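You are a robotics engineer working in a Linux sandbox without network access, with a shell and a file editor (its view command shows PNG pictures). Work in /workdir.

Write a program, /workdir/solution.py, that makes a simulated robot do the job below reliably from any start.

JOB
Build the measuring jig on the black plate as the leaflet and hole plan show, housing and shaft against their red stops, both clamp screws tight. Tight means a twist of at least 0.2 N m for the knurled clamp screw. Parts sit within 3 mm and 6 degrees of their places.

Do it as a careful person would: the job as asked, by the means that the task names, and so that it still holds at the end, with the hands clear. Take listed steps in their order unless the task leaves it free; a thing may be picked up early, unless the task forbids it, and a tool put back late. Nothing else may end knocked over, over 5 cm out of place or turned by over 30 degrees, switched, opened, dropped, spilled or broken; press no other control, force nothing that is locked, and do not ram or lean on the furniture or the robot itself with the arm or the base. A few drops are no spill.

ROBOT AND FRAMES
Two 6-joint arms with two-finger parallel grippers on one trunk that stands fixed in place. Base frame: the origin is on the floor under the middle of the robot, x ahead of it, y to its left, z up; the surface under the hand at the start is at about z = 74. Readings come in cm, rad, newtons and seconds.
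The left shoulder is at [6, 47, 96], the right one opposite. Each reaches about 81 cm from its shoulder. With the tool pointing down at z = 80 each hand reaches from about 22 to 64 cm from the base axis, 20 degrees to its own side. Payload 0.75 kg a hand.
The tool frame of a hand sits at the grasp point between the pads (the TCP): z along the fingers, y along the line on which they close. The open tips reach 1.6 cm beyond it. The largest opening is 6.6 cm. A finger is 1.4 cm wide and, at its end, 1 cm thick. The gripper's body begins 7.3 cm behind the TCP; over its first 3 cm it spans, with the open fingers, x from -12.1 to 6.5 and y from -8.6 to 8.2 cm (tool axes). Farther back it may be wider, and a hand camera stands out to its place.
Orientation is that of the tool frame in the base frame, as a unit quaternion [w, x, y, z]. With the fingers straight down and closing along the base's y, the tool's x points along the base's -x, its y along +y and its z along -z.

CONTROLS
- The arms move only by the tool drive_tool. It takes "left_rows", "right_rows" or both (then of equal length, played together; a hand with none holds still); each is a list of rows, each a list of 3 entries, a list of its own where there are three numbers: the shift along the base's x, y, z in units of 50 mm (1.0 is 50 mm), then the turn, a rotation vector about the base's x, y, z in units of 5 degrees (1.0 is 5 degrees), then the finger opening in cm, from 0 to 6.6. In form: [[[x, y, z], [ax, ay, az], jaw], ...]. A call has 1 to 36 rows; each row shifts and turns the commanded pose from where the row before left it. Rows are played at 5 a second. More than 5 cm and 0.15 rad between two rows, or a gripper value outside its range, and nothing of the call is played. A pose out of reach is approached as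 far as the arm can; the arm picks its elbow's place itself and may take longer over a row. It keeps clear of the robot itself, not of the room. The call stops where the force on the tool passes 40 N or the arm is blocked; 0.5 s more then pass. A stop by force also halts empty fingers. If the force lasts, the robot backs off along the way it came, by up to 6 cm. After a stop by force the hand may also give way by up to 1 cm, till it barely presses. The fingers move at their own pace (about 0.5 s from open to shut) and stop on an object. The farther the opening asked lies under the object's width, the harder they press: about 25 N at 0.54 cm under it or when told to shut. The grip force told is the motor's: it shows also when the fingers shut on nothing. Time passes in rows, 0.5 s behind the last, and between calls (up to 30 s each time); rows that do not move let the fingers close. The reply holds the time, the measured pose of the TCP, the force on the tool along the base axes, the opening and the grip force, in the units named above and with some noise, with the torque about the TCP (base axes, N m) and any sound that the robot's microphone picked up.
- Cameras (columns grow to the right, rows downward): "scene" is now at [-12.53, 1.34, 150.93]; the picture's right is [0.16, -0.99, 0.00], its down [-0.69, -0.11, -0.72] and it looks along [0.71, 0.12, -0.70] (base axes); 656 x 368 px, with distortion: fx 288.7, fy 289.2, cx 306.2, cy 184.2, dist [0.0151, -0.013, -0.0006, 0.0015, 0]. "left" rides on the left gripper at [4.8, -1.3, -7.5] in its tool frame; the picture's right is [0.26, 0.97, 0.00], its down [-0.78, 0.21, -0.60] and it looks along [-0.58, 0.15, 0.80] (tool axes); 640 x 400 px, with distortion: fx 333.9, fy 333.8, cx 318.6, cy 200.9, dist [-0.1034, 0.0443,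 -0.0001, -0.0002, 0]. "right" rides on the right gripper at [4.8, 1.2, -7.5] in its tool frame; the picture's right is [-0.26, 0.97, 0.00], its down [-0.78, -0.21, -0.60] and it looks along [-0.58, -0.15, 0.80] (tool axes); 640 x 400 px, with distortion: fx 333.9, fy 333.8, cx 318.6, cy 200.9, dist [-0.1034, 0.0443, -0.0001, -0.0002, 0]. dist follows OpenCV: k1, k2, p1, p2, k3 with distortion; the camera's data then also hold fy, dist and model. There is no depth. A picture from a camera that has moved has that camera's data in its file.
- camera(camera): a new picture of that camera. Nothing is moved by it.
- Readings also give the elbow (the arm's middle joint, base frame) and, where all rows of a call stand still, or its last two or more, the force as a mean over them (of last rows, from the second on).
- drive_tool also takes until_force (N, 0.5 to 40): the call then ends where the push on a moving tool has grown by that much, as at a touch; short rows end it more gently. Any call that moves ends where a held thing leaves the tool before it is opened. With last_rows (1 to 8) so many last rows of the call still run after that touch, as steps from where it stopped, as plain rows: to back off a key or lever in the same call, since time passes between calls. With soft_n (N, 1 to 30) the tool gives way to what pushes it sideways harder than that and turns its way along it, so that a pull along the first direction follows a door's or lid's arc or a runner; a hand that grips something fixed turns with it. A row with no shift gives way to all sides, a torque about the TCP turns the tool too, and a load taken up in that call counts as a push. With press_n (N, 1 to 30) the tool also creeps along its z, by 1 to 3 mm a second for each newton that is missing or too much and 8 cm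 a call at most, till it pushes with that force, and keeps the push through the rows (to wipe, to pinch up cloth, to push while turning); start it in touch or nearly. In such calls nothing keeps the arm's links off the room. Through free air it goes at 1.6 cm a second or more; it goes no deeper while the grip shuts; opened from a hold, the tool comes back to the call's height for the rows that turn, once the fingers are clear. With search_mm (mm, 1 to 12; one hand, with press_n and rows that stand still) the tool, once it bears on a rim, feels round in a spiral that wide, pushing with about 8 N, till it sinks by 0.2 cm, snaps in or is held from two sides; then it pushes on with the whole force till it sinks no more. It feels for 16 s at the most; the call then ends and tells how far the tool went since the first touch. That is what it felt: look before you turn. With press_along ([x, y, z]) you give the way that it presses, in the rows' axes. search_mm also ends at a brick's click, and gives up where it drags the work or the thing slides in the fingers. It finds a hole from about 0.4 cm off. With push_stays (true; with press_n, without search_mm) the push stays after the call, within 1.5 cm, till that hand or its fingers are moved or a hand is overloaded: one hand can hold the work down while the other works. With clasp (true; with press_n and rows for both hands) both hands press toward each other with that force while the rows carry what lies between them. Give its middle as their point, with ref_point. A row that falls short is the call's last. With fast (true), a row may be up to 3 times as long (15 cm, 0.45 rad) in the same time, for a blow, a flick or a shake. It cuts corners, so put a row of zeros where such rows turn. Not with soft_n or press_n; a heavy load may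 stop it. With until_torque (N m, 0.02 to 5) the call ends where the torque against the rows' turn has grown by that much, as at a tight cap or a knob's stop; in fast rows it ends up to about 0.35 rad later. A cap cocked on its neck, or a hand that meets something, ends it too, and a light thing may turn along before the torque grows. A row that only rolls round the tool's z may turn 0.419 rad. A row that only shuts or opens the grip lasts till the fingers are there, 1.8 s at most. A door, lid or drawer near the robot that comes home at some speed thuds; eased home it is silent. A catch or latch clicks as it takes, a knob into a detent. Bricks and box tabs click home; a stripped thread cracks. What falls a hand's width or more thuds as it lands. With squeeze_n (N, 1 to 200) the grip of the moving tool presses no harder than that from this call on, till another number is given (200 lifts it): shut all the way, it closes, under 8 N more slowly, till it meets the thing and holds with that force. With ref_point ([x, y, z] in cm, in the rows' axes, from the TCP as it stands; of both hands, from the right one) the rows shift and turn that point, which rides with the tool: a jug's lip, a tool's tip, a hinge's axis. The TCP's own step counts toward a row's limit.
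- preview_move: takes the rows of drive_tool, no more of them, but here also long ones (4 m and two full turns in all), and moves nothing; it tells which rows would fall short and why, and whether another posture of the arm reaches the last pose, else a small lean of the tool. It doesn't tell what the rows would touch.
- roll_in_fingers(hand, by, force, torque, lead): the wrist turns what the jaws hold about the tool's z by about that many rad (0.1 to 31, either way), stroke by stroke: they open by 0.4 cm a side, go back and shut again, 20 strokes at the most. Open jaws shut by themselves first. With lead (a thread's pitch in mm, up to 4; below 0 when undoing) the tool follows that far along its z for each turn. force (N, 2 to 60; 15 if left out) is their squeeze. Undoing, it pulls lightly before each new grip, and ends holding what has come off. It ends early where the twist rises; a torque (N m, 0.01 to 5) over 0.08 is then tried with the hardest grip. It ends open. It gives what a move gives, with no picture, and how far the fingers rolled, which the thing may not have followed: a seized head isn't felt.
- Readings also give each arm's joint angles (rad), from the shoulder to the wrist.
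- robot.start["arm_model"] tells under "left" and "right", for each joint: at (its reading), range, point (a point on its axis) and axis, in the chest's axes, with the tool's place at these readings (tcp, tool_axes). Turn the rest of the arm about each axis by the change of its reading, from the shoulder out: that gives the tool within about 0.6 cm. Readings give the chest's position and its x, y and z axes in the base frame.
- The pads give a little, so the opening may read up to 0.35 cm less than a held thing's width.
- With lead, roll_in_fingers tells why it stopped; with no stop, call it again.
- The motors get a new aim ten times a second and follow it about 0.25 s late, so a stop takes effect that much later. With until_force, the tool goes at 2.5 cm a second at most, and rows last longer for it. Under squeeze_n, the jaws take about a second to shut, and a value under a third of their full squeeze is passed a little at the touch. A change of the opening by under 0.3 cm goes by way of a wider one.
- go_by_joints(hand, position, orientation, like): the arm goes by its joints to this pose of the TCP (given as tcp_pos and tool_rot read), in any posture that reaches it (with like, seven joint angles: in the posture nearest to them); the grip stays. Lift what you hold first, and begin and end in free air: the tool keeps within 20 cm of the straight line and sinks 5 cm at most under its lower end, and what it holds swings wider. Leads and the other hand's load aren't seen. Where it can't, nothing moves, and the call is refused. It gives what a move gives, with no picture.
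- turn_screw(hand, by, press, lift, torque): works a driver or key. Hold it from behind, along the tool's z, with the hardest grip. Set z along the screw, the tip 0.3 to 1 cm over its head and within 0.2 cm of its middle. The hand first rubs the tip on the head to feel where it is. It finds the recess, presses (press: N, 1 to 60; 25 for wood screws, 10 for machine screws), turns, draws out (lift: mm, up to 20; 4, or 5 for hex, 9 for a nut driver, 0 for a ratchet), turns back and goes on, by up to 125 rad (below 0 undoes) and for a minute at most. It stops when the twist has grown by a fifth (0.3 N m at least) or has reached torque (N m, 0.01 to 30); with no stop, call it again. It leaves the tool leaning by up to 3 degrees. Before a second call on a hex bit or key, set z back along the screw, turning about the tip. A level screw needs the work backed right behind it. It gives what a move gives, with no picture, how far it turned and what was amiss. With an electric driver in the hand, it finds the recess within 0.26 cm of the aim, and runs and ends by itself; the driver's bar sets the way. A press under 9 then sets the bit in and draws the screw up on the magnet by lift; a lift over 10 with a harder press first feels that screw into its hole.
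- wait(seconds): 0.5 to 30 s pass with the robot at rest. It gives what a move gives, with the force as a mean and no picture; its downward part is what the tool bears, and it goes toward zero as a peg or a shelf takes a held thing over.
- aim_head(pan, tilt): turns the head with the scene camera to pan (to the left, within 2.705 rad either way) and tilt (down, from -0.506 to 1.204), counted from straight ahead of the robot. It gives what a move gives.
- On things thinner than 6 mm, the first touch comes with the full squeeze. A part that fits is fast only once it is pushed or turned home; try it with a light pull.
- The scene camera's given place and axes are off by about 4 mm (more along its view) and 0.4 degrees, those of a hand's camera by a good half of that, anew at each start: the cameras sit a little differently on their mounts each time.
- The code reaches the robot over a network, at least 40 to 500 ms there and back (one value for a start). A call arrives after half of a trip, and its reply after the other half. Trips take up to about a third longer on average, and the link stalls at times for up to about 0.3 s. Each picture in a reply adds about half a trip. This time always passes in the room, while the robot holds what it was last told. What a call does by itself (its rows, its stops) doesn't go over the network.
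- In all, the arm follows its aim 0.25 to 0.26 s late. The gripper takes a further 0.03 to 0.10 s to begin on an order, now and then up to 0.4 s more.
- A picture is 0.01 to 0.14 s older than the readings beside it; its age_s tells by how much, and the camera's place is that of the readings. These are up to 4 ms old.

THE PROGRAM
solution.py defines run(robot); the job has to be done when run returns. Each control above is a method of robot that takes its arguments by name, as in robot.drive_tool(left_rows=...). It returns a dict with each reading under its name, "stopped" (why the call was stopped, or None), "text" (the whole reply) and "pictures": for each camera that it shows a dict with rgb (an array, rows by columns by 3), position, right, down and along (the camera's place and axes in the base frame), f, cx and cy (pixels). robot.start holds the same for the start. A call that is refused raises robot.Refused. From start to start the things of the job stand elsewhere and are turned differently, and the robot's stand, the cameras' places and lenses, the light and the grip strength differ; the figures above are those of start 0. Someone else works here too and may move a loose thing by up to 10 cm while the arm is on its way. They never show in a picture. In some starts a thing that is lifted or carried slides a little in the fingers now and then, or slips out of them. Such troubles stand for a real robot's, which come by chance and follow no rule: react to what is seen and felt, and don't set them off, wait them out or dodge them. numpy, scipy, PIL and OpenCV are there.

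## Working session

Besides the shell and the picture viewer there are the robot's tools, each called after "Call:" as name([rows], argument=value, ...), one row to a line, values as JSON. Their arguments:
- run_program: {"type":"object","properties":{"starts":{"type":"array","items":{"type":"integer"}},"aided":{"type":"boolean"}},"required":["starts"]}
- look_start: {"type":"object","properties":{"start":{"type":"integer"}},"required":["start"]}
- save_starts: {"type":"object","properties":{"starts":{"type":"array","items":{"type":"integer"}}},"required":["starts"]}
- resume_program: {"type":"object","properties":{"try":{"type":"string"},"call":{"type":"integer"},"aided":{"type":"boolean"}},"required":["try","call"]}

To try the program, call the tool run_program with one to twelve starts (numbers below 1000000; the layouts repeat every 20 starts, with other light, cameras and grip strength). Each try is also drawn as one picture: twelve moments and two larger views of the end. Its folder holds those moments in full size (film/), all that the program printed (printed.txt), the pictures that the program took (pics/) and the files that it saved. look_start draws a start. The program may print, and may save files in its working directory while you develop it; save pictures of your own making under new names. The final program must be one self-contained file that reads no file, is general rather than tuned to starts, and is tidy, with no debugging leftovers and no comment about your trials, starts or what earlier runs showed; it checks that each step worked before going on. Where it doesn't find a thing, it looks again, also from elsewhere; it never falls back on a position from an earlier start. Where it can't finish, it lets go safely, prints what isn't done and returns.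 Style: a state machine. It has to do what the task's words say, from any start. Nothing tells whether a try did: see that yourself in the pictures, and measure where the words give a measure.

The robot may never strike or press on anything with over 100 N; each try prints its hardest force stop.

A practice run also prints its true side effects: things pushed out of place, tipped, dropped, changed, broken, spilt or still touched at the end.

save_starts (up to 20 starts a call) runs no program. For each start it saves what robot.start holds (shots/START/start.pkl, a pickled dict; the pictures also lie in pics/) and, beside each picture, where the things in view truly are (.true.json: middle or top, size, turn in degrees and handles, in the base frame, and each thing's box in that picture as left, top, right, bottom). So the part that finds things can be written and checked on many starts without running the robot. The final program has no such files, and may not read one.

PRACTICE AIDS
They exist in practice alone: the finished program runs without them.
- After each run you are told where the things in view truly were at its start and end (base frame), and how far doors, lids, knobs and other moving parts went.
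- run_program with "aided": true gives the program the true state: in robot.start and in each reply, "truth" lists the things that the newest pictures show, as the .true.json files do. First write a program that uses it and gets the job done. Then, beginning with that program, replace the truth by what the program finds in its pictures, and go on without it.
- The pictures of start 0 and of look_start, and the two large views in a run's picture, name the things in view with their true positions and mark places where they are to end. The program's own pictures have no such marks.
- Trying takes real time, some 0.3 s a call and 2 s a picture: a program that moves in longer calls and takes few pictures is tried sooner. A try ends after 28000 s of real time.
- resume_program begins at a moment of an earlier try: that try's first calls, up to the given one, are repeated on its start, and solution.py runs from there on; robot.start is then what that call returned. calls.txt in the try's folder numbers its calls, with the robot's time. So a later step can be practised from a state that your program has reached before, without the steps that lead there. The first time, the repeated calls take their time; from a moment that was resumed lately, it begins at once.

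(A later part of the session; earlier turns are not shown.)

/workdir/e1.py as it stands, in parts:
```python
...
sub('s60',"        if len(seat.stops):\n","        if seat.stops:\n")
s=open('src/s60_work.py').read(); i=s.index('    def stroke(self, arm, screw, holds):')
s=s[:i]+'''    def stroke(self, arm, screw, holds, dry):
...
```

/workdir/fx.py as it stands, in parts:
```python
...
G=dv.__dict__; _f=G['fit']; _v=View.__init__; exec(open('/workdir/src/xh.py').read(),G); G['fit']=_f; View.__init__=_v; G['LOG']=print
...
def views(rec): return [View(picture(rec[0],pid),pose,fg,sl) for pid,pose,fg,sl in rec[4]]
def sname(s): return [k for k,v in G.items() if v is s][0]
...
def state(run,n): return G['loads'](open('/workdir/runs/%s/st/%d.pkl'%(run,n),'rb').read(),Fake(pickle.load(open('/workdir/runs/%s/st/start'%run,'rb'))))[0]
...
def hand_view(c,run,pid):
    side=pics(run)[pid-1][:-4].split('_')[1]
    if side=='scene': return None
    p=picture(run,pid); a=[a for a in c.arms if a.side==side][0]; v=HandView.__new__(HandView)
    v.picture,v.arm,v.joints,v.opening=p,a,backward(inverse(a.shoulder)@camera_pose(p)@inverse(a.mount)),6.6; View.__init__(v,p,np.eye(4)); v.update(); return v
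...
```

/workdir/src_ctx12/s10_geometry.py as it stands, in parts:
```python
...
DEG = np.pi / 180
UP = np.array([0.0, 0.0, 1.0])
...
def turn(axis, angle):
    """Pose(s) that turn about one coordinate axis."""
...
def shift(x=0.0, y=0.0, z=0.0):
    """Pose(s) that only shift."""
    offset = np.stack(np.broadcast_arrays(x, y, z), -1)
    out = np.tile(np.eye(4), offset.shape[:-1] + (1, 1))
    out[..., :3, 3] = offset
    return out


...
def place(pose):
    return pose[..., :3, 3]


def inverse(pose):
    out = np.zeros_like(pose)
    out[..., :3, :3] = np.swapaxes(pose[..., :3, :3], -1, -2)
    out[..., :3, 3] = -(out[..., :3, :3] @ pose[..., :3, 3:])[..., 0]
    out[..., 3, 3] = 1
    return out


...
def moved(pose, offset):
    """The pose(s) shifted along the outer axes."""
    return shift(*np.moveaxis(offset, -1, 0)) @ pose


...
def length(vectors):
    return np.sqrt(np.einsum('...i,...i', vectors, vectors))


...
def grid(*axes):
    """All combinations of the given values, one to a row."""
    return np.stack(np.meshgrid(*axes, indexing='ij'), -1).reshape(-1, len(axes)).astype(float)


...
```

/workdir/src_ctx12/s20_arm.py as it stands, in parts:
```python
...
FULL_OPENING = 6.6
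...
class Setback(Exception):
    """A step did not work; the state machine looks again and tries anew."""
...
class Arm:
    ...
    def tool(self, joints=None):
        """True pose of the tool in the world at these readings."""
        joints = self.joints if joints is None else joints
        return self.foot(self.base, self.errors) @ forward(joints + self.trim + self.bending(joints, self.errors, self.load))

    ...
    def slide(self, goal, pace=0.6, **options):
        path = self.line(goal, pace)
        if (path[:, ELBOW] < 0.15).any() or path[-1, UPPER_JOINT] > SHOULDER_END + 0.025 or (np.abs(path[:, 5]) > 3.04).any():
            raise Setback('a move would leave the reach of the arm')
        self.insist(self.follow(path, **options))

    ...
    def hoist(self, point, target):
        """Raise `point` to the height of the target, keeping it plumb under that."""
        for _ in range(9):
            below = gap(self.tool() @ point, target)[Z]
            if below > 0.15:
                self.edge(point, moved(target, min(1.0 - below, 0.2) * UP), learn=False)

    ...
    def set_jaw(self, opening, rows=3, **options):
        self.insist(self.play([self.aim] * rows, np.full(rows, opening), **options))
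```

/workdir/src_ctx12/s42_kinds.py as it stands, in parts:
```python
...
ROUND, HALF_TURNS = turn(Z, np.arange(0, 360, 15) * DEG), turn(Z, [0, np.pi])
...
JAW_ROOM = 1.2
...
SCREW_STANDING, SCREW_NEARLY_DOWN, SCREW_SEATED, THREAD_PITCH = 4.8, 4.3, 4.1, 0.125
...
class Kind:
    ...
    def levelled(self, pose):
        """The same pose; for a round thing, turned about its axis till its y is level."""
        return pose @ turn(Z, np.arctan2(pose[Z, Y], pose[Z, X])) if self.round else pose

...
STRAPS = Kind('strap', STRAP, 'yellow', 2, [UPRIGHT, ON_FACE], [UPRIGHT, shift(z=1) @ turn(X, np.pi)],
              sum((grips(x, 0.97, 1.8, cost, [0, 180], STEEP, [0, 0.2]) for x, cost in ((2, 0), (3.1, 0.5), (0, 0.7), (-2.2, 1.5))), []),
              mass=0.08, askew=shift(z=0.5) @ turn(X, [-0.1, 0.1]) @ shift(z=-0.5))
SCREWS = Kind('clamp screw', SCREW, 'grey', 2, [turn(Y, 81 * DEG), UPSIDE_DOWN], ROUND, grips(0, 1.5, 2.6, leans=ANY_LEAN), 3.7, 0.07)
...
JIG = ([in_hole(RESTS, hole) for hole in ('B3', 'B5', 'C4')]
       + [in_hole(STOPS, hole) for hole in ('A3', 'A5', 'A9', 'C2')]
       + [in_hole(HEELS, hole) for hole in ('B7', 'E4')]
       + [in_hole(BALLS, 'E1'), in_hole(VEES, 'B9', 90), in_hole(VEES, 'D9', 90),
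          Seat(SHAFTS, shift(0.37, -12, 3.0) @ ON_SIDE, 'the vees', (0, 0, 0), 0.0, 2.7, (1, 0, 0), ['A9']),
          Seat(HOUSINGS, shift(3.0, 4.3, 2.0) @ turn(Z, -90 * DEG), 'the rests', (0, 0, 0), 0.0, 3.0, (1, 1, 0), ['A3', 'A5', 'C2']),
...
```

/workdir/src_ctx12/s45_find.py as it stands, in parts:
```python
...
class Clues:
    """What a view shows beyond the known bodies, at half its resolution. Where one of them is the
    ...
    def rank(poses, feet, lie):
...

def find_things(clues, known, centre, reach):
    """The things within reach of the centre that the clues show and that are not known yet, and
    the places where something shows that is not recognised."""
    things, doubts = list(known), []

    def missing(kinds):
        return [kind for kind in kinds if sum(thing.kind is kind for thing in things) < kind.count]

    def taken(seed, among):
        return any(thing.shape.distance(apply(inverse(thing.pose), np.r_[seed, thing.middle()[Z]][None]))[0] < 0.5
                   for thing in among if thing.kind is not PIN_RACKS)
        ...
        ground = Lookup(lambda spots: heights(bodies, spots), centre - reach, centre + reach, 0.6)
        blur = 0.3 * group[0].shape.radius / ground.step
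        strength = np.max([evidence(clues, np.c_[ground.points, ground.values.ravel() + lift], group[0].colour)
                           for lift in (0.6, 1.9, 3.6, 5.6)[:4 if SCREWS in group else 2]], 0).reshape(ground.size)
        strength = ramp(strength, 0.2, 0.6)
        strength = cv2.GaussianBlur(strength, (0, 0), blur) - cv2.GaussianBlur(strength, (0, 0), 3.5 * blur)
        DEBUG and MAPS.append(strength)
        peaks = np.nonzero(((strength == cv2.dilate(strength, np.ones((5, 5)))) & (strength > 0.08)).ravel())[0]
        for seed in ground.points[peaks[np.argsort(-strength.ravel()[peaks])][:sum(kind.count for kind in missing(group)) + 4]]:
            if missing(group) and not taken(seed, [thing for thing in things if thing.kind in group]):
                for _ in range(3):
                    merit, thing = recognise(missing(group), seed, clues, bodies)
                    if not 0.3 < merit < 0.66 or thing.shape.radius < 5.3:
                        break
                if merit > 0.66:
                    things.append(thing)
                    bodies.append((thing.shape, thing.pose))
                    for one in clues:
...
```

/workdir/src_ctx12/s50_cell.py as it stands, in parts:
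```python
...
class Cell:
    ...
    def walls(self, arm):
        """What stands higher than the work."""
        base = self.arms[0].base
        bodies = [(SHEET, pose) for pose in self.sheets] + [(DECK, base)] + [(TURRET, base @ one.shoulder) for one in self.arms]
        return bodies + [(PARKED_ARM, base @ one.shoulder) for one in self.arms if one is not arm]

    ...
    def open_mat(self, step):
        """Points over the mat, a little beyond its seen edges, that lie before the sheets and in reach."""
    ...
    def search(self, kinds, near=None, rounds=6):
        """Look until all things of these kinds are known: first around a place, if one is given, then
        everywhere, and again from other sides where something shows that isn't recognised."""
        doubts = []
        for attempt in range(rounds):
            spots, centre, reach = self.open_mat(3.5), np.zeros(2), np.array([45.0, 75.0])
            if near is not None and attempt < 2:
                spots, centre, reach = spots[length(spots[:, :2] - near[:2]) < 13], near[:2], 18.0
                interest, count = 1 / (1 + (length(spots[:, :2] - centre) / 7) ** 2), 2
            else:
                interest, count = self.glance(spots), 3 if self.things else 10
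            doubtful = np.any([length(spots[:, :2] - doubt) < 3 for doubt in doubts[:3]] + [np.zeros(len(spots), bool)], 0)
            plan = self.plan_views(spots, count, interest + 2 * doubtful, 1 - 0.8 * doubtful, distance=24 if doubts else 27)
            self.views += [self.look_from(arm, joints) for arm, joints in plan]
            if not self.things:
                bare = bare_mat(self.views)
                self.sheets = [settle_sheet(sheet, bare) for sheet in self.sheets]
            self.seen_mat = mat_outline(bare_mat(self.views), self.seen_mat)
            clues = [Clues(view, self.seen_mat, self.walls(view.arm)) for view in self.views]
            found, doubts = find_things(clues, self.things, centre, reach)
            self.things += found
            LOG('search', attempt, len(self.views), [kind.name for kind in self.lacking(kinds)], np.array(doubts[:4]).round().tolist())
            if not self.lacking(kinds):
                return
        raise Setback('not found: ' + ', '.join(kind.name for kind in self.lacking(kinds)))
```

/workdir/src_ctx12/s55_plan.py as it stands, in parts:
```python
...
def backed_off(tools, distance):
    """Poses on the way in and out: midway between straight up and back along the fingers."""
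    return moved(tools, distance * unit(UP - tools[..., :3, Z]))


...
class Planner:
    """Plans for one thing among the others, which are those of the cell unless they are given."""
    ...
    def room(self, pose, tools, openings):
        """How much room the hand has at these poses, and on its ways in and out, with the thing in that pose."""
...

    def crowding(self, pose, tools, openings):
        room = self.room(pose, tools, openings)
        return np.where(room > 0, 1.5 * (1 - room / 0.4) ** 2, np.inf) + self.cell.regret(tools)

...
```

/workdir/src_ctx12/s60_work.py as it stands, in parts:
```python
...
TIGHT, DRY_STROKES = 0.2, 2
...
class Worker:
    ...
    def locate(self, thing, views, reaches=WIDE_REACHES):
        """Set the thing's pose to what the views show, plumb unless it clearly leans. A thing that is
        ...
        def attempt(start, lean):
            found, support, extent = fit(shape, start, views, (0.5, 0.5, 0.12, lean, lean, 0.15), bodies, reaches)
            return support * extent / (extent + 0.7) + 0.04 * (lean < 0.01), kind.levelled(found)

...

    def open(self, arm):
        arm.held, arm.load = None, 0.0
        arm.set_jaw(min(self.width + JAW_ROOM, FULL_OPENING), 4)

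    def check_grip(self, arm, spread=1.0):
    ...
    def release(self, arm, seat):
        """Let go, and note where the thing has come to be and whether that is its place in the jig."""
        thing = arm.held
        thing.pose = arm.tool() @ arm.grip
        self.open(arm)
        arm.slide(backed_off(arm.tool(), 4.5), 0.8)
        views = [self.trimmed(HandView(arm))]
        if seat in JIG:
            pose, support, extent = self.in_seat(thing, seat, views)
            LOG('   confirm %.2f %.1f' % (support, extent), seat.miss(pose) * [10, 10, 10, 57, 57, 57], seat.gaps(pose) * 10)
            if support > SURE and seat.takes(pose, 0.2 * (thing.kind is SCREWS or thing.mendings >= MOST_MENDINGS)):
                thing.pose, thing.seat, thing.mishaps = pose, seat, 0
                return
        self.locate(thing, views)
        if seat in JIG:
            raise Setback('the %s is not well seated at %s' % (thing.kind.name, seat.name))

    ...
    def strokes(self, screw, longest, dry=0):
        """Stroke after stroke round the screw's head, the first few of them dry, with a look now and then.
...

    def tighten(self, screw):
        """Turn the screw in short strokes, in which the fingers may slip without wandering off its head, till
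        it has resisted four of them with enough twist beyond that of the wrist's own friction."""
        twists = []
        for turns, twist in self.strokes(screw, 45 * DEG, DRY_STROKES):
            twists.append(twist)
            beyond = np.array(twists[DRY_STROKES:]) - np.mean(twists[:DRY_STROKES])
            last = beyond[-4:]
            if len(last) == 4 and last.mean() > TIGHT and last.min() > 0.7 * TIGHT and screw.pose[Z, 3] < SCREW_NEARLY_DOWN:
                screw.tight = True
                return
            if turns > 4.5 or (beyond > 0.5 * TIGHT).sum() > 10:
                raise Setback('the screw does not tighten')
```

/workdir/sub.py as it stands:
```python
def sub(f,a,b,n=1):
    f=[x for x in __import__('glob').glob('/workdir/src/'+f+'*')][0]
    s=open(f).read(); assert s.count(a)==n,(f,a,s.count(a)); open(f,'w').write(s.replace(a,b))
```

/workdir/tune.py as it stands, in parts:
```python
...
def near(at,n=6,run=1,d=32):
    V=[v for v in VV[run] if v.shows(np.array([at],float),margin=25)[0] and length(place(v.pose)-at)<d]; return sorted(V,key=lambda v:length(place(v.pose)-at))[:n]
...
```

```bash
cd /workdir; cat sub.py; python3 - <<'EOF'
from sub import sub
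s=open('src/s60_work.py').read()
a=s.index("    def tighten(self, screw):")
s=s[:a]+'''    def tighten(self, screw):
        """Turn the screw in short strokes at the hardest grip till the fingers slip round its head. The twist
        beyond that of the wrist's own friction shows this. It reads low once the pads have relaxed, so a
        lesser one counts if it lasts for a whole turn after the thread has run out."""
        twists, thread = [], max(screw.pose[Z, 3] - SCREW_SEATED, 0) / THREAD_PITCH
        for turns, twist in self.strokes(screw, 45 * DEG, DRY_STROKES):
            twists.append(twist)
            beyond = np.array(twists[DRY_STROKES:]) - np.mean(twists[:DRY_STROKES])
            firm = len(beyond) >= 4 and beyond[-4:].mean() > TIGHT and beyond[-4:].min() > 0.7 * TIGHT
            lasting = turns > thread + 1.2 and beyond[-8:].mean() > 0.5 * TIGHT
            if (firm or lasting) and screw.pose[Z, 3] < SCREW_NEARLY_DOWN:
                screw.tight = True
                return
            if turns > thread + 2.5:
                raise Setback('the screw does not tighten')
'''
open('src/s60_work.py','w').write(s)
sub('s60','''    def open(self, arm):
        arm.held, arm.load = None, 0.0
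        arm.set_jaw(min(self.width + JAW_ROOM, FULL_OPENING), 4)
''','''    def open(self, arm, room=JAW_ROOM):
        arm.held, arm.load = None, 0.0
        arm.set_jaw(min(self.width + room, FULL_OPENING), 4)
''')
sub('s60','''        thing.pose = arm.tool() @ arm.grip
        self.open(arm)
        arm.slide(backed_off(arm.tool(), 4.5), 0.8)
''','''        thing.pose = arm.tool() @ arm.grip
        self.open(arm, Planner(self.cell, thing).jaw_room(arm.tool(), self.width) if seat in JIG else JAW_ROOM)
        arm.slide(backed_off(arm.tool(), 4.5), 0.8)
''')
sub('s55','''    def crowding(self, pose, tools, openings):''','''    def jaw_room(self, tool, width):
        """By how much the fingers can open from a thing of this width and still keep well clear of the others."""
        rooms = JAW_ROOM * np.array([2.2, 1.6])
        clear = self.room(self.thing.pose, np.array([tool, tool]), np.minimum(width + rooms, FULL_OPENING)) >= 0.4
        return rooms[clear].max(initial=JAW_ROOM)

    def crowding(self, pose, tools, openings):''')
EOF
grep -n "def hand_points" -B3 -A22 src/s15_shapes.py; grep -n "def clearance" -A22 src/s15_shapes.py; grep -n "^SCREW =\|^STRAP =" -A3 src/s15_shapes.py; sed -n '/^def fit/,$p' src/s35_fit.py
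```

```text
def sub(f,a,b,n=1):
    f=[x for x in __import__('glob').glob('/workdir/src/'+f+'*')][0]
    s=open(f).read(); assert s.count(a)==n,(f,a,s.count(a)); open(f,'w').write(s.replace(a,b))
154-    ([-12.1, -6.5], [-2.4, 2.4], [-14.3, -9.7], 2.0), ([-6.5, 2.5], [-3.5, 3.5], [-23, -10], 3.5))])
155-
156-
157:def hand_points(opening):
158-    """Points on the hand in the tool frame, and the room (cm) that each needs around it."""
159-    finger = FINGER_POINTS + [0, opening / 2, 0]
160-    points = np.vstack([finger, finger * [1, -1, 1], PALM_POINTS])
161-    return points, np.interp(points[:, Z], [-10, -5, 1.8], [0.9, 0.35, 0.1])
162-
163-
164-def clearance(poses, points, needs, bodies, floor=TABLE, enough=1.0):
165-    """For each pose: how much more room than they need its points have, up to `enough`."""
166-    if len(poses) > 300:
167-        return np.concatenate([clearance(some, points, needs, bodies, floor, enough) for some in batches(poses, 300)])
168-    world, needs = apply(poses, points), np.broadcast_to(needs, len(points))
169-    room = np.minimum(world[..., Z] - floor - needs, enough)
170-    for shape, pose in bodies:
171-        corners = apply(pose, shape.corners)
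172-        low, high = corners.min(0) - enough - 1, corners.max(0) + enough + 1
173-        i, j = np.nonzero((world[..., Z] < high[Z]) & (world[..., Y] > low[Y]) & (world[..., Y] < high[Y]))
174-        near = (world[i, j, X] > low[X]) & (world[i, j, X] < high[X])
175-        i, j = i[near], j[near]
176-        room[i, j] = np.minimum(room[i, j], shape.distance(apply(inverse(pose), world[i, j])) - needs[j])
177-    return room.min(-1)
164:def clearance(poses, points, needs, bodies, floor=TABLE, enough=1.0):
165-    """For each pose: how much more room than they need its points have, up to `enough`."""
166-    if len(poses) > 300:
167-        return np.concatenate([clearance(some, points, needs, bodies, floor, enough) for some in batches(poses, 300)])
168-    world, needs = apply(poses, points), np.broadcast_to(needs, len(points))
169-    room = np.minimum(world[..., Z] - floor - needs, enough)
170-    for shape, pose in bodies:
171-        corners = apply(pose, shape.corners)
172-        low, high = corners.min(0) - enough - 1, corners.max(0) + enough + 1
173-        i, j = np.nonzero((world[..., Z] < high[Z]) & (world[..., Y] > low[Y]) & (world[..., Y] < high[Y]))
174-        near = (world[i, j, X] > low[X]) & (world[i, j, X] < high[X])
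175-        i, j = i[near], j[near]
176-        room[i, j] = np.minimum(room[i, j], shape.distance(apply(inverse(pose), world[i, j])) - needs[j])
177-    return room.min(-1)
109:STRAP = Shape([prism([(x, side * y) for x, y in ((-3.8, 0.6), (-2.65, 0.9), (3.8, 0.9)) for side in (-1, 1)], Z, 0, 1)],
110-              [(radius, z, x, 0, 2 * z - 1) for radius, x in ((0.45, 0), (0.35, 3)) for z in (0, 1)], 0.3)
111:SCREW = Shape([lathe((0.31, -4.97), (0.37, -4.9), (0.37, 0)), rod(0.78, 0, 0.9), lathe((1.17, 0.9), (1.29, 1.02), (1.29, 2.1))])
112-
113-# What stays where it is. The plate's origin is on its top, that of the others on the table.
114-TABLE = -2.0
def fit(shape, pose, views, spread, bodies=(), reaches=(0.3, 0.2, 0.12, 0.07, 0.05), prior=None, pivot=None):
    """Move the pose onto the edges in the views, within `spread` (3 cm, 3 rad; outer axes) of the
    prior at the shape's pivot. Returns the pose, the share of its edges that are there, and their length."""
    middle = shift(*(shape.centre if pivot is None else pivot))
    prior = (pose if prior is None else prior) @ middle
    offsets = np.zeros((len(views), 3))
    for stage, reach in enumerate(reaches):
        if stage % 2 == 0:
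            sets = [Edges(view, shape, pose, bodies) for view in views]
        rates, misses, weights, sizes = [], [], [], []
        for k, edges in enumerate(sets):
            if len(edges.points):
                edges.offset = offsets[k]
                points, across, found, strength, pixel = edges.search(pose, reach)
                rate = np.zeros((len(points), 6 + offsets.size))
                rate[:, :6] = np.c_[across, np.cross(points - place(pose @ middle), across)]
                rate[:, 6 + 3 * k:9 + 3 * k] = across
                rates.append(rate), misses.append(found), sizes.append(np.hypot(0.02, 0.45 * pixel))
                weights.append(np.c_[edges.weights, strength])
        if not rates:
            return pose, 0.0, 0.0
        rates, misses, (weights, strength), sizes = np.vstack(rates), np.hstack(misses), np.vstack(weights).T, np.hstack(sizes)
        stiffness = 1 / np.r_[spread, np.repeat([view.slack for view in views], 3)] ** 2
        pull = np.r_[gap(pose @ middle, prior), -offsets.ravel()]
        step = np.zeros(len(pull))
        for scale in (1.0, 0.6, 0.4, 0.4):
            outlying = ((misses - rates @ step) / np.maximum(scale * reach, 1.3 * sizes)) ** 2
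            trust = weights * strength / sizes ** 2 / (1 + outlying) ** 2
            step = np.linalg.solve(rates.T * trust @ rates + np.diag(stiffness), rates.T @ (trust * misses) + stiffness * pull)
        pose = nudged(pose @ middle, step[:6]) @ inverse(middle)
        offsets += step[6:].reshape(-1, 3)
    support = strength * np.exp(-0.5 * ((misses - rates @ step) / (2 * sizes)) ** 2)
    return pose, (weights @ support) / weights.sum(), weights.sum()
```

```bash
cd /workdir; python3 - <<'EOF'
from sub import sub
sub('s42','''STEEP, ANY_LEAN = ''','''TOPPLING = shift(z=-SCREW_STANDING) @ ROUND[::3] @ turn(Y, 0.15) @ shift(z=SCREW_STANDING)
STEEP, ANY_LEAN = ''')
sub('s60','''        starts = [kind.levelled(pose)]
        if len(views) == 2 and (kind.spigot or kind is STRAPS):
            middle = shift(*kind.filling.mean(0))
            starts.append(starts[0] @ middle @ turn(Y if kind.spigot else Z, np.pi) @ inverse(middle))
        for jumps in (np.zeros((1, 3)), 0.8 * grid([-1, 1], [-1, 1], [0])):
            fits = [attempt(moved(start, jump), 0.05) for start in starts for jump in jumps]
''','''        starts = [kind.levelled(pose)]
        if kind is SCREWS and pose[Z, Z] > 0.9:
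            starts += list(pose @ TOPPLING)
        elif len(views) == 2 and (kind.spigot or kind is STRAPS):
            middle = shift(*kind.filling.mean(0))
            starts.append(starts[0] @ middle @ turn(Y if kind.spigot else Z, np.pi) @ inverse(middle))
        for guesses in (starts, [moved(start, jump) for start in starts[:2] for jump in 0.8 * grid([-1, 1], [-1, 1], [0])]):
            fits = [attempt(guess, 0.05) for guess in guesses]
''')
sub('s45','''    for lie, feet in ways:
        if lie is None:''','''    for seat in JIG:
        if seat.kind is kind is SCREWS and length(place(seat.pose)[:2] - seed) < 3:
            poses, scores = rank(np.vstack([[seat.pose], seat.pose @ TOPPLING]) @ shift(*shape.centre), None, None)
            found += zip(scores[:2] + 0.2, poses @ shift(*-shape.centre))
    for lie, feet in ways:
        if lie is None:''')
sub('s45','''    A small thing close to a higher one may also lean or hang at any angle."""''','''    A small thing close to a higher one may also lean or hang at any angle, and a screw may stand in a thread."""''')
sub('s60','''        arm.hoist(arm.grip, moved(start, (arm.held.kind.spigot + 0.6) * UP))
''','''        way = start[:3, Z] if start[Z, Z] > 0.9 else UP
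        arm.hoist(arm.grip, moved(start, (arm.held.kind.spigot + 0.6) * way), way)
''')
sub('s20','''    def hoist(self, point, target):
        """Raise `point` to the height of the target, keeping it plumb under that."""''','''    def hoist(self, point, target, way=UP):
        """Raise `point` to the height of the target, keeping it on the line that leads there this way."""''')
sub('s20','''moved(target, min(1.0 - below, 0.2) * UP), learn=False)''','''moved(target, min(1.0 - below, 0.2) * way), learn=False)''')
EOF
cat > a.py <<'EOF'
from fx import *
import time
np.set_printoptions(precision=2,suppress=True,linewidth=200)
for r,call,pid,n in (('019_start31',1076,167,1076),('019_start30',1802,248,1802)):
    F=fits(r); rec=[f for f in F if f[1]==call and sname(f[2])=='SCREW']; job=state(r,n); c=job.cell
    th=c.lost or [t for t in c.things if t.kind is SCREWS and t.seat is None][0]
    if c.lost: c.things.append(th)
    th.pose=rec[1][3]
    t=time.time()
    try: job.worker.locate(th,views(rec[0]))
    except Setback as e: print(e)
    print(place(th.pose),th.pose[:3,2],time.time()-t)
    if th in c.things: c.things.remove(th)
    G['DEBUG']=True
    c.views=[v for v in (hand_view(c,r,k) for k in range(pid+1,pid+3)) if v]
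    clues=[Clues(v,c.seen_mat,c.walls(v.arm)) for v in c.views]
    found,doubts=find_things(clues,c.things,np.array([-3.,3]),18.)
    print([(t.kind.name,place(t.pose),t.pose[:3,2]) for t in found],doubts)
EOF
timeout 500 python3 -u a.py
```

```text
   locate ['0.29', '0.61', '0.32', '0.26', '0.28', '0.24', '0.32', '0.36', '0.78', '0.26'] [  0.42  10.86  -1.66 -12.52  -0.55   0.13] [-2.96  4.05  4.83]
[-2.96  4.05  4.83] [0.   0.21 0.98] 0.12931084632873535
       clamp screw [2.4 9.6] 0.55 0.31 29 [ 0.9  10.63  1.1 ] [-0.99  0.05  0.12] 0
       clamp screw [2.4 9.6] 0.54 0.32 25 [ 1.98 11.04  1.03] [-0.99 -0.    0.13] 0
       clamp screw [2.4 9.6] 0.54 0.31 14 [1.7  8.17 1.19] [-0.77  0.6  -0.19] 0
       clamp screw [2.4 9.6] 0.53 0.38 18 [2.37 9.5  1.76] [-0.61 -0.69  0.4 ] 0
       clamp screw [2.4 9.6] 0.53 0.36 17 [ 2.4  10.47  0.8 ] [-0.13  0.5   0.85] 0
       clamp screw [2.4 9.6] 0.52 0.39 16 [ 1.57 10.05  1.01] [0.   0.05 1.  ] 0
       clamp screw [2.4 9.6] 0.51 0.44 17 [2.9  9.64 1.23] [-0.97 -0.01  0.25] 0
       clamp screw [2.4 9.6] 0.50 0.36 20 [ 0.5  10.17  0.9 ] [-0.59  0.58  0.57] 0
       clamp screw [2.4 9.6] 0.49 0.34 31 [ 1.4  10.35  2.72] [-0.24 -0.39 -0.89] 0
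       clamp screw [2.4 9.6] 0.48 0.24 32 [-0.24 11.91  4.76] [-0.99  0.01  0.12] 0
       clamp screw [2.4 9.6] 0.51 0.46 18 [2.9  9.64 1.24] [-0.97 -0.02  0.25] 1
       clamp screw [2.4 9.6] 0.53 0.40 17 [2.48 9.43 1.74] [-0.61 -0.69  0.4 ] 1
       clamp screw [2.4 9.6] 0.52 0.37 15 [ 1.54 10.02  1.  ] [-0.01  0.05  1.  ] 1
       clamp screw [-3.6 12. ] 0.51 0.34 19 [-3.87 12.42  5.29] [ 0.68  0.28 -0.67] 0
       clamp screw [-3.6 12. ] 0.51 0.33 25 [-4.47 11.58  4.12] [ 0.39 -0.6   0.71] 0
       clamp screw [-3.6 12. ] 0.49 0.37 25 [-2.72 12.01  4.21] [-0.96 -0.    0.29] 0
       clamp screw [-3.6 12. ] 0.49 0.35 24 [-2.83 12.52  4.11] [-0.13  0.73  0.67] 0
       clamp screw [-3.6 12. ] 0.49 0.37 22 [-3.75 11.84  5.92] [-0.13 -0.03 -0.99] 0
       clamp screw [-3.6 12. ] 0.48 0.31 16 [-3.69 11.64  3.34] [-0.04 -0.08  1.  ] 0
       clamp screw [-3.6 12. ] 0.47 0.33 22 [-3.57 12.66  5.07] [ 0.57  0.74 -0.35] 0
       clamp screw [-3.6 12. ] 0.47 0.36 35 [ 0.77 10.13  1.14] [-0.98  0.02  0.18] 0
       clamp screw [-3.6 12. ] 0.44 0.26 33 [-4.42 11.68  3.9 ] [-1.   -0.06  0.06] 0
       clamp screw [-3.6 12. ] 0.43 0.33 23 [-3.27 11.43  3.82] [-0.98 -0.    0.22] 0
       clamp screw [-3.6 12. ] 0.49 0.38 25 [-2.74 12.03  4.25] [-0.95 -0.    0.3 ] 1
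       clamp screw [-3.6 12. ] 0.49 0.39 23 [-3.77 11.78  5.93] [-0.13 -0.02 -0.99] 1
       clamp screw [-0.6 -9.6] 0.41 0.38 7 [-1.35 -3.97  1.5 ] [-0.95 -0.11  0.29] 0
       clamp screw [-0.6 -9.6] 0.36 0.32 7 [-1.28 -4.46  1.16] [-0.97 -0.03  0.25] 0
       clamp screw [-0.6 -9.6] 0.33 0.42 10 [-1.47 -4.61  1.23] [-0.96  0.02  0.28] 0
       clamp screw [-0.6 -9.6] 0.29 0.43 18 [-0.08 -9.43  1.44] [ 0.76 -0.54  0.37] 0
       clamp screw [-0.6 -9.6] 0.29 0.33 18 [-0.15 -8.96  1.86] [ 0.87 -0.11  0.48] 0
       clamp screw [-0.6 -9.6] 0.27 0.41 16 [-2.1  -9.55  1.03] [-0.29 -0.62  0.73] 0
       clamp screw [-0.6 -9.6] 0.25 0.26 13 [ -1.73 -10.93   1.17] [-0.9  -0.43 -0.  ] 0
       clamp screw [-0.6 -9.6] 0.23 0.34 23 [-1.61 -9.11  1.4 ] [-0.97  0.01  0.26] 0
       clamp screw [-0.6 -9.6] 0.23 0.45 14 [-0.26 -8.29  1.03] [-0.04  0.17  0.98] 0
       clamp screw [-3.   0.6] 0.45 0.24 20 [-2.48  0.1   1.92] [ 0.46 -0.39  0.8 ] 0
       clamp screw [-3.   0.6] 0.39 0.23 43 [-2.14 -0.04  4.2 ] [-0.23 -0.6  -0.76] 0
       clamp screw [-3.   0.6] 0.38 0.33 17 [-1.12  0.59  0.83] [-0.86 -0.45  0.23] 0
       clamp screw [-3.   0.6] 0.37 0.34 24 [-3.9   2.05  2.52] [0.15 0.79 0.6 ] 0
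       clamp screw [-3.   0.6] 0.34 0.25 16 [-2.24  0.62  0.87] [-0.05  0.02  1.  ] 0
       clamp screw [-3.   0.6] 0.33 0.25 37 [-2.67  0.26  2.58] [ 0.04  0.11 -0.99] 0
       clamp screw [-3.   0.6] 0.33 0.28 38 [-5.84  1.96  4.76] [-0.98  0.01  0.19] 0
       clamp screw [-3.   0.6] 0.31 0.29 33 [-3.28 -0.11  0.95] [-1.    0.    0.08] 0
       clamp screw [-3.   0.6] 0.27 0.30 40 [-6.58  0.47  4.63] [-0.99  0.09 -0.07] 0
       clamp screw [-3.   0.6] 0.27 0.39 38 [-5.8   1.85  4.77] [-0.97 -0.23  0.12] 0
       clamp screw [-1.2 -6. ] 0.40 0.36 29 [-2.02 -5.74  4.8 ] [-0.64  0.29 -0.71] 0
       clamp screw [-1.2 -6. ] 0.37 0.29 29 [-0.1  -5.28  1.13] [-0.99 -0.02  0.13] 0
       clamp screw [-1.2 -6. ] 0.36 0.36 19 [-1.75 -6.77  3.32] [ 0.49 -0.66  0.58] 0
       clamp screw [-1.2 -6. ] 0.34 0.37 22 [-1.73 -6.72  3.48] [-0.98  0.17  0.05] 0
       clamp screw [-1.2 -6. ] 0.33 0.39 25 [-0.59 -5.22  3.62] [0.48 0.37 0.79] 0
       clamp screw [-1.2 -6. ] 0.32 0.36 33 [-0.75 -4.99  4.09] [-0.97 -0.06  0.22] 0
       clamp screw [-1.2 -6. ] 0.32 0.33 17 [ 1.14 -4.28  1.04] [0.03 0.05 1.  ] 0
       clamp screw [-1.2 -6. ] 0.29 0.34 39 [-1.03 -4.67  4.26] [ 0.37 -0.76 -0.53] 0
       clamp screw [-1.2 -6. ] 0.26 0.35 34 [ 0.59 -4.63  2.11] [ 0.06 -0.03 -1.  ] 0
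       clamp screw [-1.2 -6. ] 0.20 0.31 26 [-1.17 -8.51  1.08] [-0.99  0.    0.13] 0
       clamp screw [-1.2 -3. ] 0.36 0.28 26 [ 0.1  -5.4   1.04] [-0.99 -0.    0.14] 0
       clamp screw [-1.2 -3. ] 0.36 0.27 26 [-2.17 -1.88  2.4 ] [0.86 0.41 0.29] 0
       clamp screw [-1.2 -3. ] 0.36 0.26 29 [-3.39 -1.46  1.87] [-0.94 -0.11  0.33] 0
       clamp screw [-1.2 -3. ] 0.35 0.32 19 [ 0.16 -3.25  1.43] [-0.85  0.02  0.53] 0
       clamp screw [-1.2 -3. ] 0.35 0.26 17 [-2.6  -0.11  1.24] [0.01 0.05 1.  ] 0
       clamp screw [-1.2 -3. ] 0.34 0.37 33 [-1.23 -1.77  1.78] [-0.15 -0.99  0.03] 0
       clamp screw [-1.2 -3. ] 0.33 0.31 18 [-2.17 -0.17  0.6 ] [ 0.18 -0.53  0.83] 0
       clamp screw [-1.2 -3. ] 0.33 0.34 31 [-0.81 -5.06  4.05] [-0.97 -0.04  0.23] 0
       clamp screw [-1.2 -3. ] 0.32 0.31 40 [-2.06 -1.44  2.93] [-0.96 -0.03 -0.27] 0
       clamp screw [-1.2 -3. ] 0.25 0.36 35 [ 0.55 -4.61  2.1 ] [ 0.09 -0.03 -1.  ] 0
[] [array([2.4, 9.6]), array([-3.6, 12. ]), array([-0.6, -9.6]), array([-3. ,  0.6]), array([-1.2, -6. ]), array([-1.2, -3. ])]
   locate ['0.71', '0.66', '0.70', '0.66', '0.62', '0.39', '0.17', '0.22', '0.19', '0.72', '0.73'] [-0.82 -7.13 -0.95  0.53 -0.92 -0.  ] [-3.03  2.32  4.94]
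[-3.03  2.32  4.94] [-0. -0.  1.] 0.14318156242370605
       clamp screw [ 0.6 -9.6] 0.58 0.27 32 [ 2.69 -9.81  0.98] [-0.99 -0.01  0.14] 0
       clamp screw [ 0.6 -9.6] 0.56 0.20 38 [ 0.27 -9.12  0.6 ] [-0.62  0.79  0.01] 0
       clamp screw [ 0.6 -9.6] 0.56 0.23 25 [  1.85 -10.12   0.53] [-0.78  0.56  0.27] 0
       clamp screw [ 0.6 -9.6] 0.54 0.22 43 [ 0.86 -8.61  1.14] [-0.98  0.    0.18] 0
       clamp screw [ 0.6 -9.6] 0.53 0.25 42 [ 1.52 -9.21  2.21] [-0.05 -0.09 -1.  ] 0
       clamp screw [ 0.6 -9.6] 0.52 0.19 27 [ 1.93 -8.33  0.66] [0.93 0.13 0.35] 0
       clamp screw [ 0.6 -9.6] 0.52 0.18 38 [ 1.07 -9.61  1.79] [ 0.21  0.21 -0.96] 0
       clamp screw [ 0.6 -9.6] 0.52 0.25 41 [ 0.57 -9.11  1.4 ] [-0.93  0.06  0.36] 0
       clamp screw [ 0.6 -9.6] 0.42 0.20 21 [ 1.38 -9.43  1.16] [ 0.05 -0.01  1.  ] 0
       clamp screw [ 0.6 -9.6] 0.35 0.24 41 [ 0.64 -7.6   5.29] [-0.97 -0.07  0.22] 0
       clamp screw [-3.  10.2] 0.54 0.22 31 [-2.18  8.28  1.89] [ 0.03 -0.01 -1.  ] 0
       clamp screw [-3.  10.2] 0.53 0.26 24 [-3.42  5.08  0.89] [-0.93  0.31  0.22] 0
       clamp screw [-3.  10.2] 0.51 0.25 25 [-1.71  8.67  1.19] [-0.98  0.19  0.03] 0
       clamp screw [-3.  10.2] 0.50 0.25 25 [-5.12  6.94  1.05] [-0.97  0.15  0.2 ] 0
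       clamp screw [-3.  10.2] 0.50 0.22 34 [-2.32  7.89  2.34] [ 0.03 -0.28 -0.96] 0
       clamp screw [-3.  10.2] 0.50 0.28 24 [-1.66  7.54  0.46] [-0.82  0.56  0.14] 0
       clamp screw [-3.  10.2] 0.49 0.16 33 [-3.26  8.11  1.24] [-0.97 -0.    0.24] 0
       clamp screw [-3.  10.2] 0.47 0.37 25 [-2.31  8.05  2.43] [-0.59 -0.56  0.58] 0
       clamp screw [-3.  10.2] 0.46 0.24 32 [-3.36  7.36  1.18] [-0.98 -0.01  0.19] 0
       clamp screw [-3.  10.2] 0.41 0.33 19 [-2.83  7.27  1.12] [0.05 0.1  0.99] 0
       clamp screw [-3.  10.2] 0.47 0.39 25 [-2.34  8.04  2.44] [-0.6  -0.56  0.58] 1
       clamp screw [-3.6  5.4] 0.56 0.29 27 [-3.31  5.36  1.34] [-0.97  0.02  0.26] 0
       clamp screw [-3.6  5.4] 0.54 0.22 35 [-2.36  8.03  1.95] [-0.01 -0.02 -1.  ] 0
       clamp screw [-3.6  5.4] 0.54 0.35 19 [-3.2   5.02  3.  ] [0.03 0.03 1.  ] 0
       clamp screw [-3.6  5.4] 0.50 0.25 25 [-5.08  6.94  1.04] [-0.98  0.05  0.2 ] 0
       clamp screw [-3.6  5.4] 0.50 0.21 35 [-2.82  6.04  5.48] [-0.32  0.78 -0.54] 0
       clamp screw [-3.6  5.4] 0.49 0.30 26 [-2.35  4.59  4.11] [-0.35 -0.69  0.63] 0
       clamp screw [-3.6  5.4] 0.48 0.34 11 [-2.35  5.52  0.09] [ 0.02 -0.06  1.  ] 0
       clamp screw [-3.6  5.4] 0.47 0.24 31 [-2.26  8.36  1.87] [-0.13  0.01 -0.99] 0
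       clamp screw [-3.6  5.4] 0.44 0.30 40 [-2.19  5.34  4.63] [-0.98 -0.    0.17] 0
       clamp screw [-3.6  5.4] 0.44 0.29 28 [-3.38  3.34  4.57] [-0.18  0.13  0.98] 0
       clamp screw [ 0.6 -4.2] 0.53 0.21 44 [ 0.94 -8.22  0.79] [-1.    0.08 -0.01] 0
       clamp screw [ 0.6 -4.2] 0.50 0.27 18 [ 1.88 -4.23  1.29] [0.57 0.54 0.62] 0
       clamp screw [ 0.6 -4.2] 0.50 0.21 40 [ 1.32 -3.41  2.67] [ 0.36 -0.27 -0.89] 0
       clamp screw [ 0.6 -4.2] 0.49 0.26 22 [ 1.72 -2.86  1.44] [-0.68  0.68  0.26] 0
       clamp screw [ 0.6 -4.2] 0.45 0.25 17 [ 1.25 -4.18  0.35] [-0.45  0.1   0.89] 0
       clamp screw [ 0.6 -4.2] 0.43 0.23 44 [ 0.78 -4.    2.58] [ 0.16  0.06 -0.98] 0
       clamp screw [ 0.6 -4.2] 0.42 0.21 44 [-0.64 -4.35  1.32] [-0.99 -0.01  0.14] 0
       clamp screw [ 0.6 -4.2] 0.41 0.25 45 [-1.94 -0.69  1.36] [-0.98 -0.01  0.21] 0
       clamp screw [ 0.6 -4.2] 0.37 0.28 37 [ 1.37 -6.11  4.97] [-0.99 -0.    0.14] 0
       clamp screw [ 0.6 -4.2] 0.35 0.26 22 [ 0.75 -4.08  0.97] [-0.08 -0.07  1.  ] 0
       clamp screw [-2.4  0.6] 0.52 0.25 37 [-3.51  0.93  1.38] [0.69 0.64 0.34] 0
       clamp screw [-2.4  0.6] 0.46 0.30 43 [-2.38  0.56  2.11] [-0.02 -0.04 -1.  ] 0
       clamp screw [-2.4  0.6] 0.46 0.26 22 [-1.58  1.24  1.03] [-0.71 -0.48  0.51] 0
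       clamp screw [-2.4  0.6] 0.45 0.33 26 [-3.21  3.43  4.55] [-0.21 -0.04  0.98] 0
       clamp screw [-2.4  0.6] 0.45 0.32 20 [-1.96  0.77  0.52] [-0.01 -0.39  0.92] 0
       clamp screw [-2.4  0.6] 0.45 0.29 28 [-3.38  3.34  4.57] [-0.18  0.13  0.98] 0
       clamp screw [-2.4  0.6] 0.45 0.27 45 [-4.28  4.21  4.85] [-0.98  0.    0.2 ] 0
       clamp screw [-2.4  0.6] 0.45 0.25 43 [-1.94 -0.1   2.58] [-0.06  0.28 -0.96] 0
       clamp screw [-2.4  0.6] 0.42 0.25 46 [-2.4   4.19  4.87] [-1.   -0.04  0.02] 0
       clamp screw [-2.4  0.6] 0.40 0.27 21 [-2.38  0.22  1.29] [ 0.01 -0.03  1.  ] 0
       clamp screw [ 3.6 10.2] 0.28 0.39 20 [3.27 9.6  2.11] [ 0.75  0.27 -0.6 ] 0
       clamp screw [ 3.6 10.2] 0.27 0.27 12 [3.35 9.74 1.17] [-0.98 -0.07  0.16] 0
       clamp screw [ 3.6 10.2] 0.27 0.37 6 [4.97 9.85 0.2 ] [ 0.53 -0.25  0.81] 0
       clamp screw [ 3.6 10.2] 0.26 0.32 8 [5.37 8.79 1.21] [-0.98  0.01  0.21] 0
       clamp screw [ 3.6 10.2] 0.25 0.35 7 [2.94 9.34 0.89] [-0.01  0.01  1.  ] 0
       clamp screw [ 3.6 10.2] 0.24 0.25 6 [ 3.83 10.24  0.7 ] [-0.37  0.61  0.7 ] 0
       clamp screw [ 3.6 10.2] 0.24 0.14 14 [3.86 9.57 2.2 ] [ 0.08  0.   -1.  ] 0
       clamp screw [ 3.6 10.2] 0.22 0.36 9 [3.5  8.38 2.06] [ 0.88 -0.36 -0.31] 0
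       clamp screw [ 3.6 10.2] 0.21 0.46 8 [3.71 9.58 1.24] [-0.97 -0.02  0.24] 0
       clamp screw [ 3.6 10.2] 0.21 0.31 8 [ 2.85 10.97  0.74] [-0.97 -0.25  0.03] 0
[] [array([-3. , 10.2]), array([ 0.6, -9.6]), array([-3.6,  5.4]), array([ 0.6, -4.2]), array([-2.4,  0.6]), array([ 3.6, 10.2])]
```

```bash
cd /workdir; python3 - <<'EOF'
from sub import sub
sub('s45','''def find_things(clues, known, centre, reach):
    """The things within reach of the centre that the clues show and that are not known yet, and
    the places where something shows that is not recognised."""''','''def find_things(clues, known, centre, reach, hints=()):
    """The things within reach of the centre, or at the hinted spots, that the clues show and that are not
    known yet, and the places where something shows that is not recognised."""''')
sub('s45','''        for seed in ground.points[peaks[np.argsort(-strength.ravel()[peaks])][:sum(kind.count for kind in missing(group)) + 4]]:
''','''        peaks = peaks[np.argsort(-strength.ravel()[peaks])][:sum(kind.count for kind in missing(group)) + 4]
        for seed in [*ground.points[peaks], *hints]:
''')
sub('s50','''            spots, centre, reach = self.open_mat(3.5), np.zeros(2), np.array([45.0, 75.0])
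            if near is not None and attempt < 2:
''','''            spots, centre, reach = self.open_mat(3.5), np.zeros(2), np.array([45.0, 75.0])
            if near is not None and attempt < 2:
''')
sub('s50','''find_things(clues, self.things, centre, reach)''','''find_things(clues, self.things, centre, reach, [] if near is None else [near[:2]])''')
s=open('a.py').read().replace("G['DEBUG']=True","").replace("np.array([-3.,3]),18.)","np.array([-3.,3]),18.,[np.array([-3.,3])])")
open('a.py','w').write(s)
EOF
timeout 500 python3 -u a.py
```

```text
   locate ['0.29', '0.61', '0.32', '0.26', '0.28', '0.24', '0.32', '0.36', '0.78', '0.26'] [  0.42  10.86  -1.66 -12.52  -0.55   0.13] [-2.96  4.05  4.83]
[-2.96  4.05  4.83] [0.   0.21 0.98] 0.12978005409240723
[] [array([2.4, 9.6]), array([-3.6, 12. ]), array([-0.6, -9.6]), array([-3. ,  0.6]), array([-1.2, -6. ]), array([-1.2, -3. ])]
   locate ['0.71', '0.66', '0.70', '0.66', '0.62', '0.39', '0.17', '0.22', '0.19', '0.72', '0.73'] [-0.82 -7.13 -0.95  0.53 -0.92 -0.  ] [-3.03  2.32  4.94]
[-3.03  2.32  4.94] [-0. -0.  1.] 0.1451859474182129
[] [array([-3.6,  5.4]), array([ 0.6, -9.6]), array([-3. , 10.2]), array([ 0.6, -4.2]), array([-2.4,  0.6]), array([ 3.6, 10.2])]
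```

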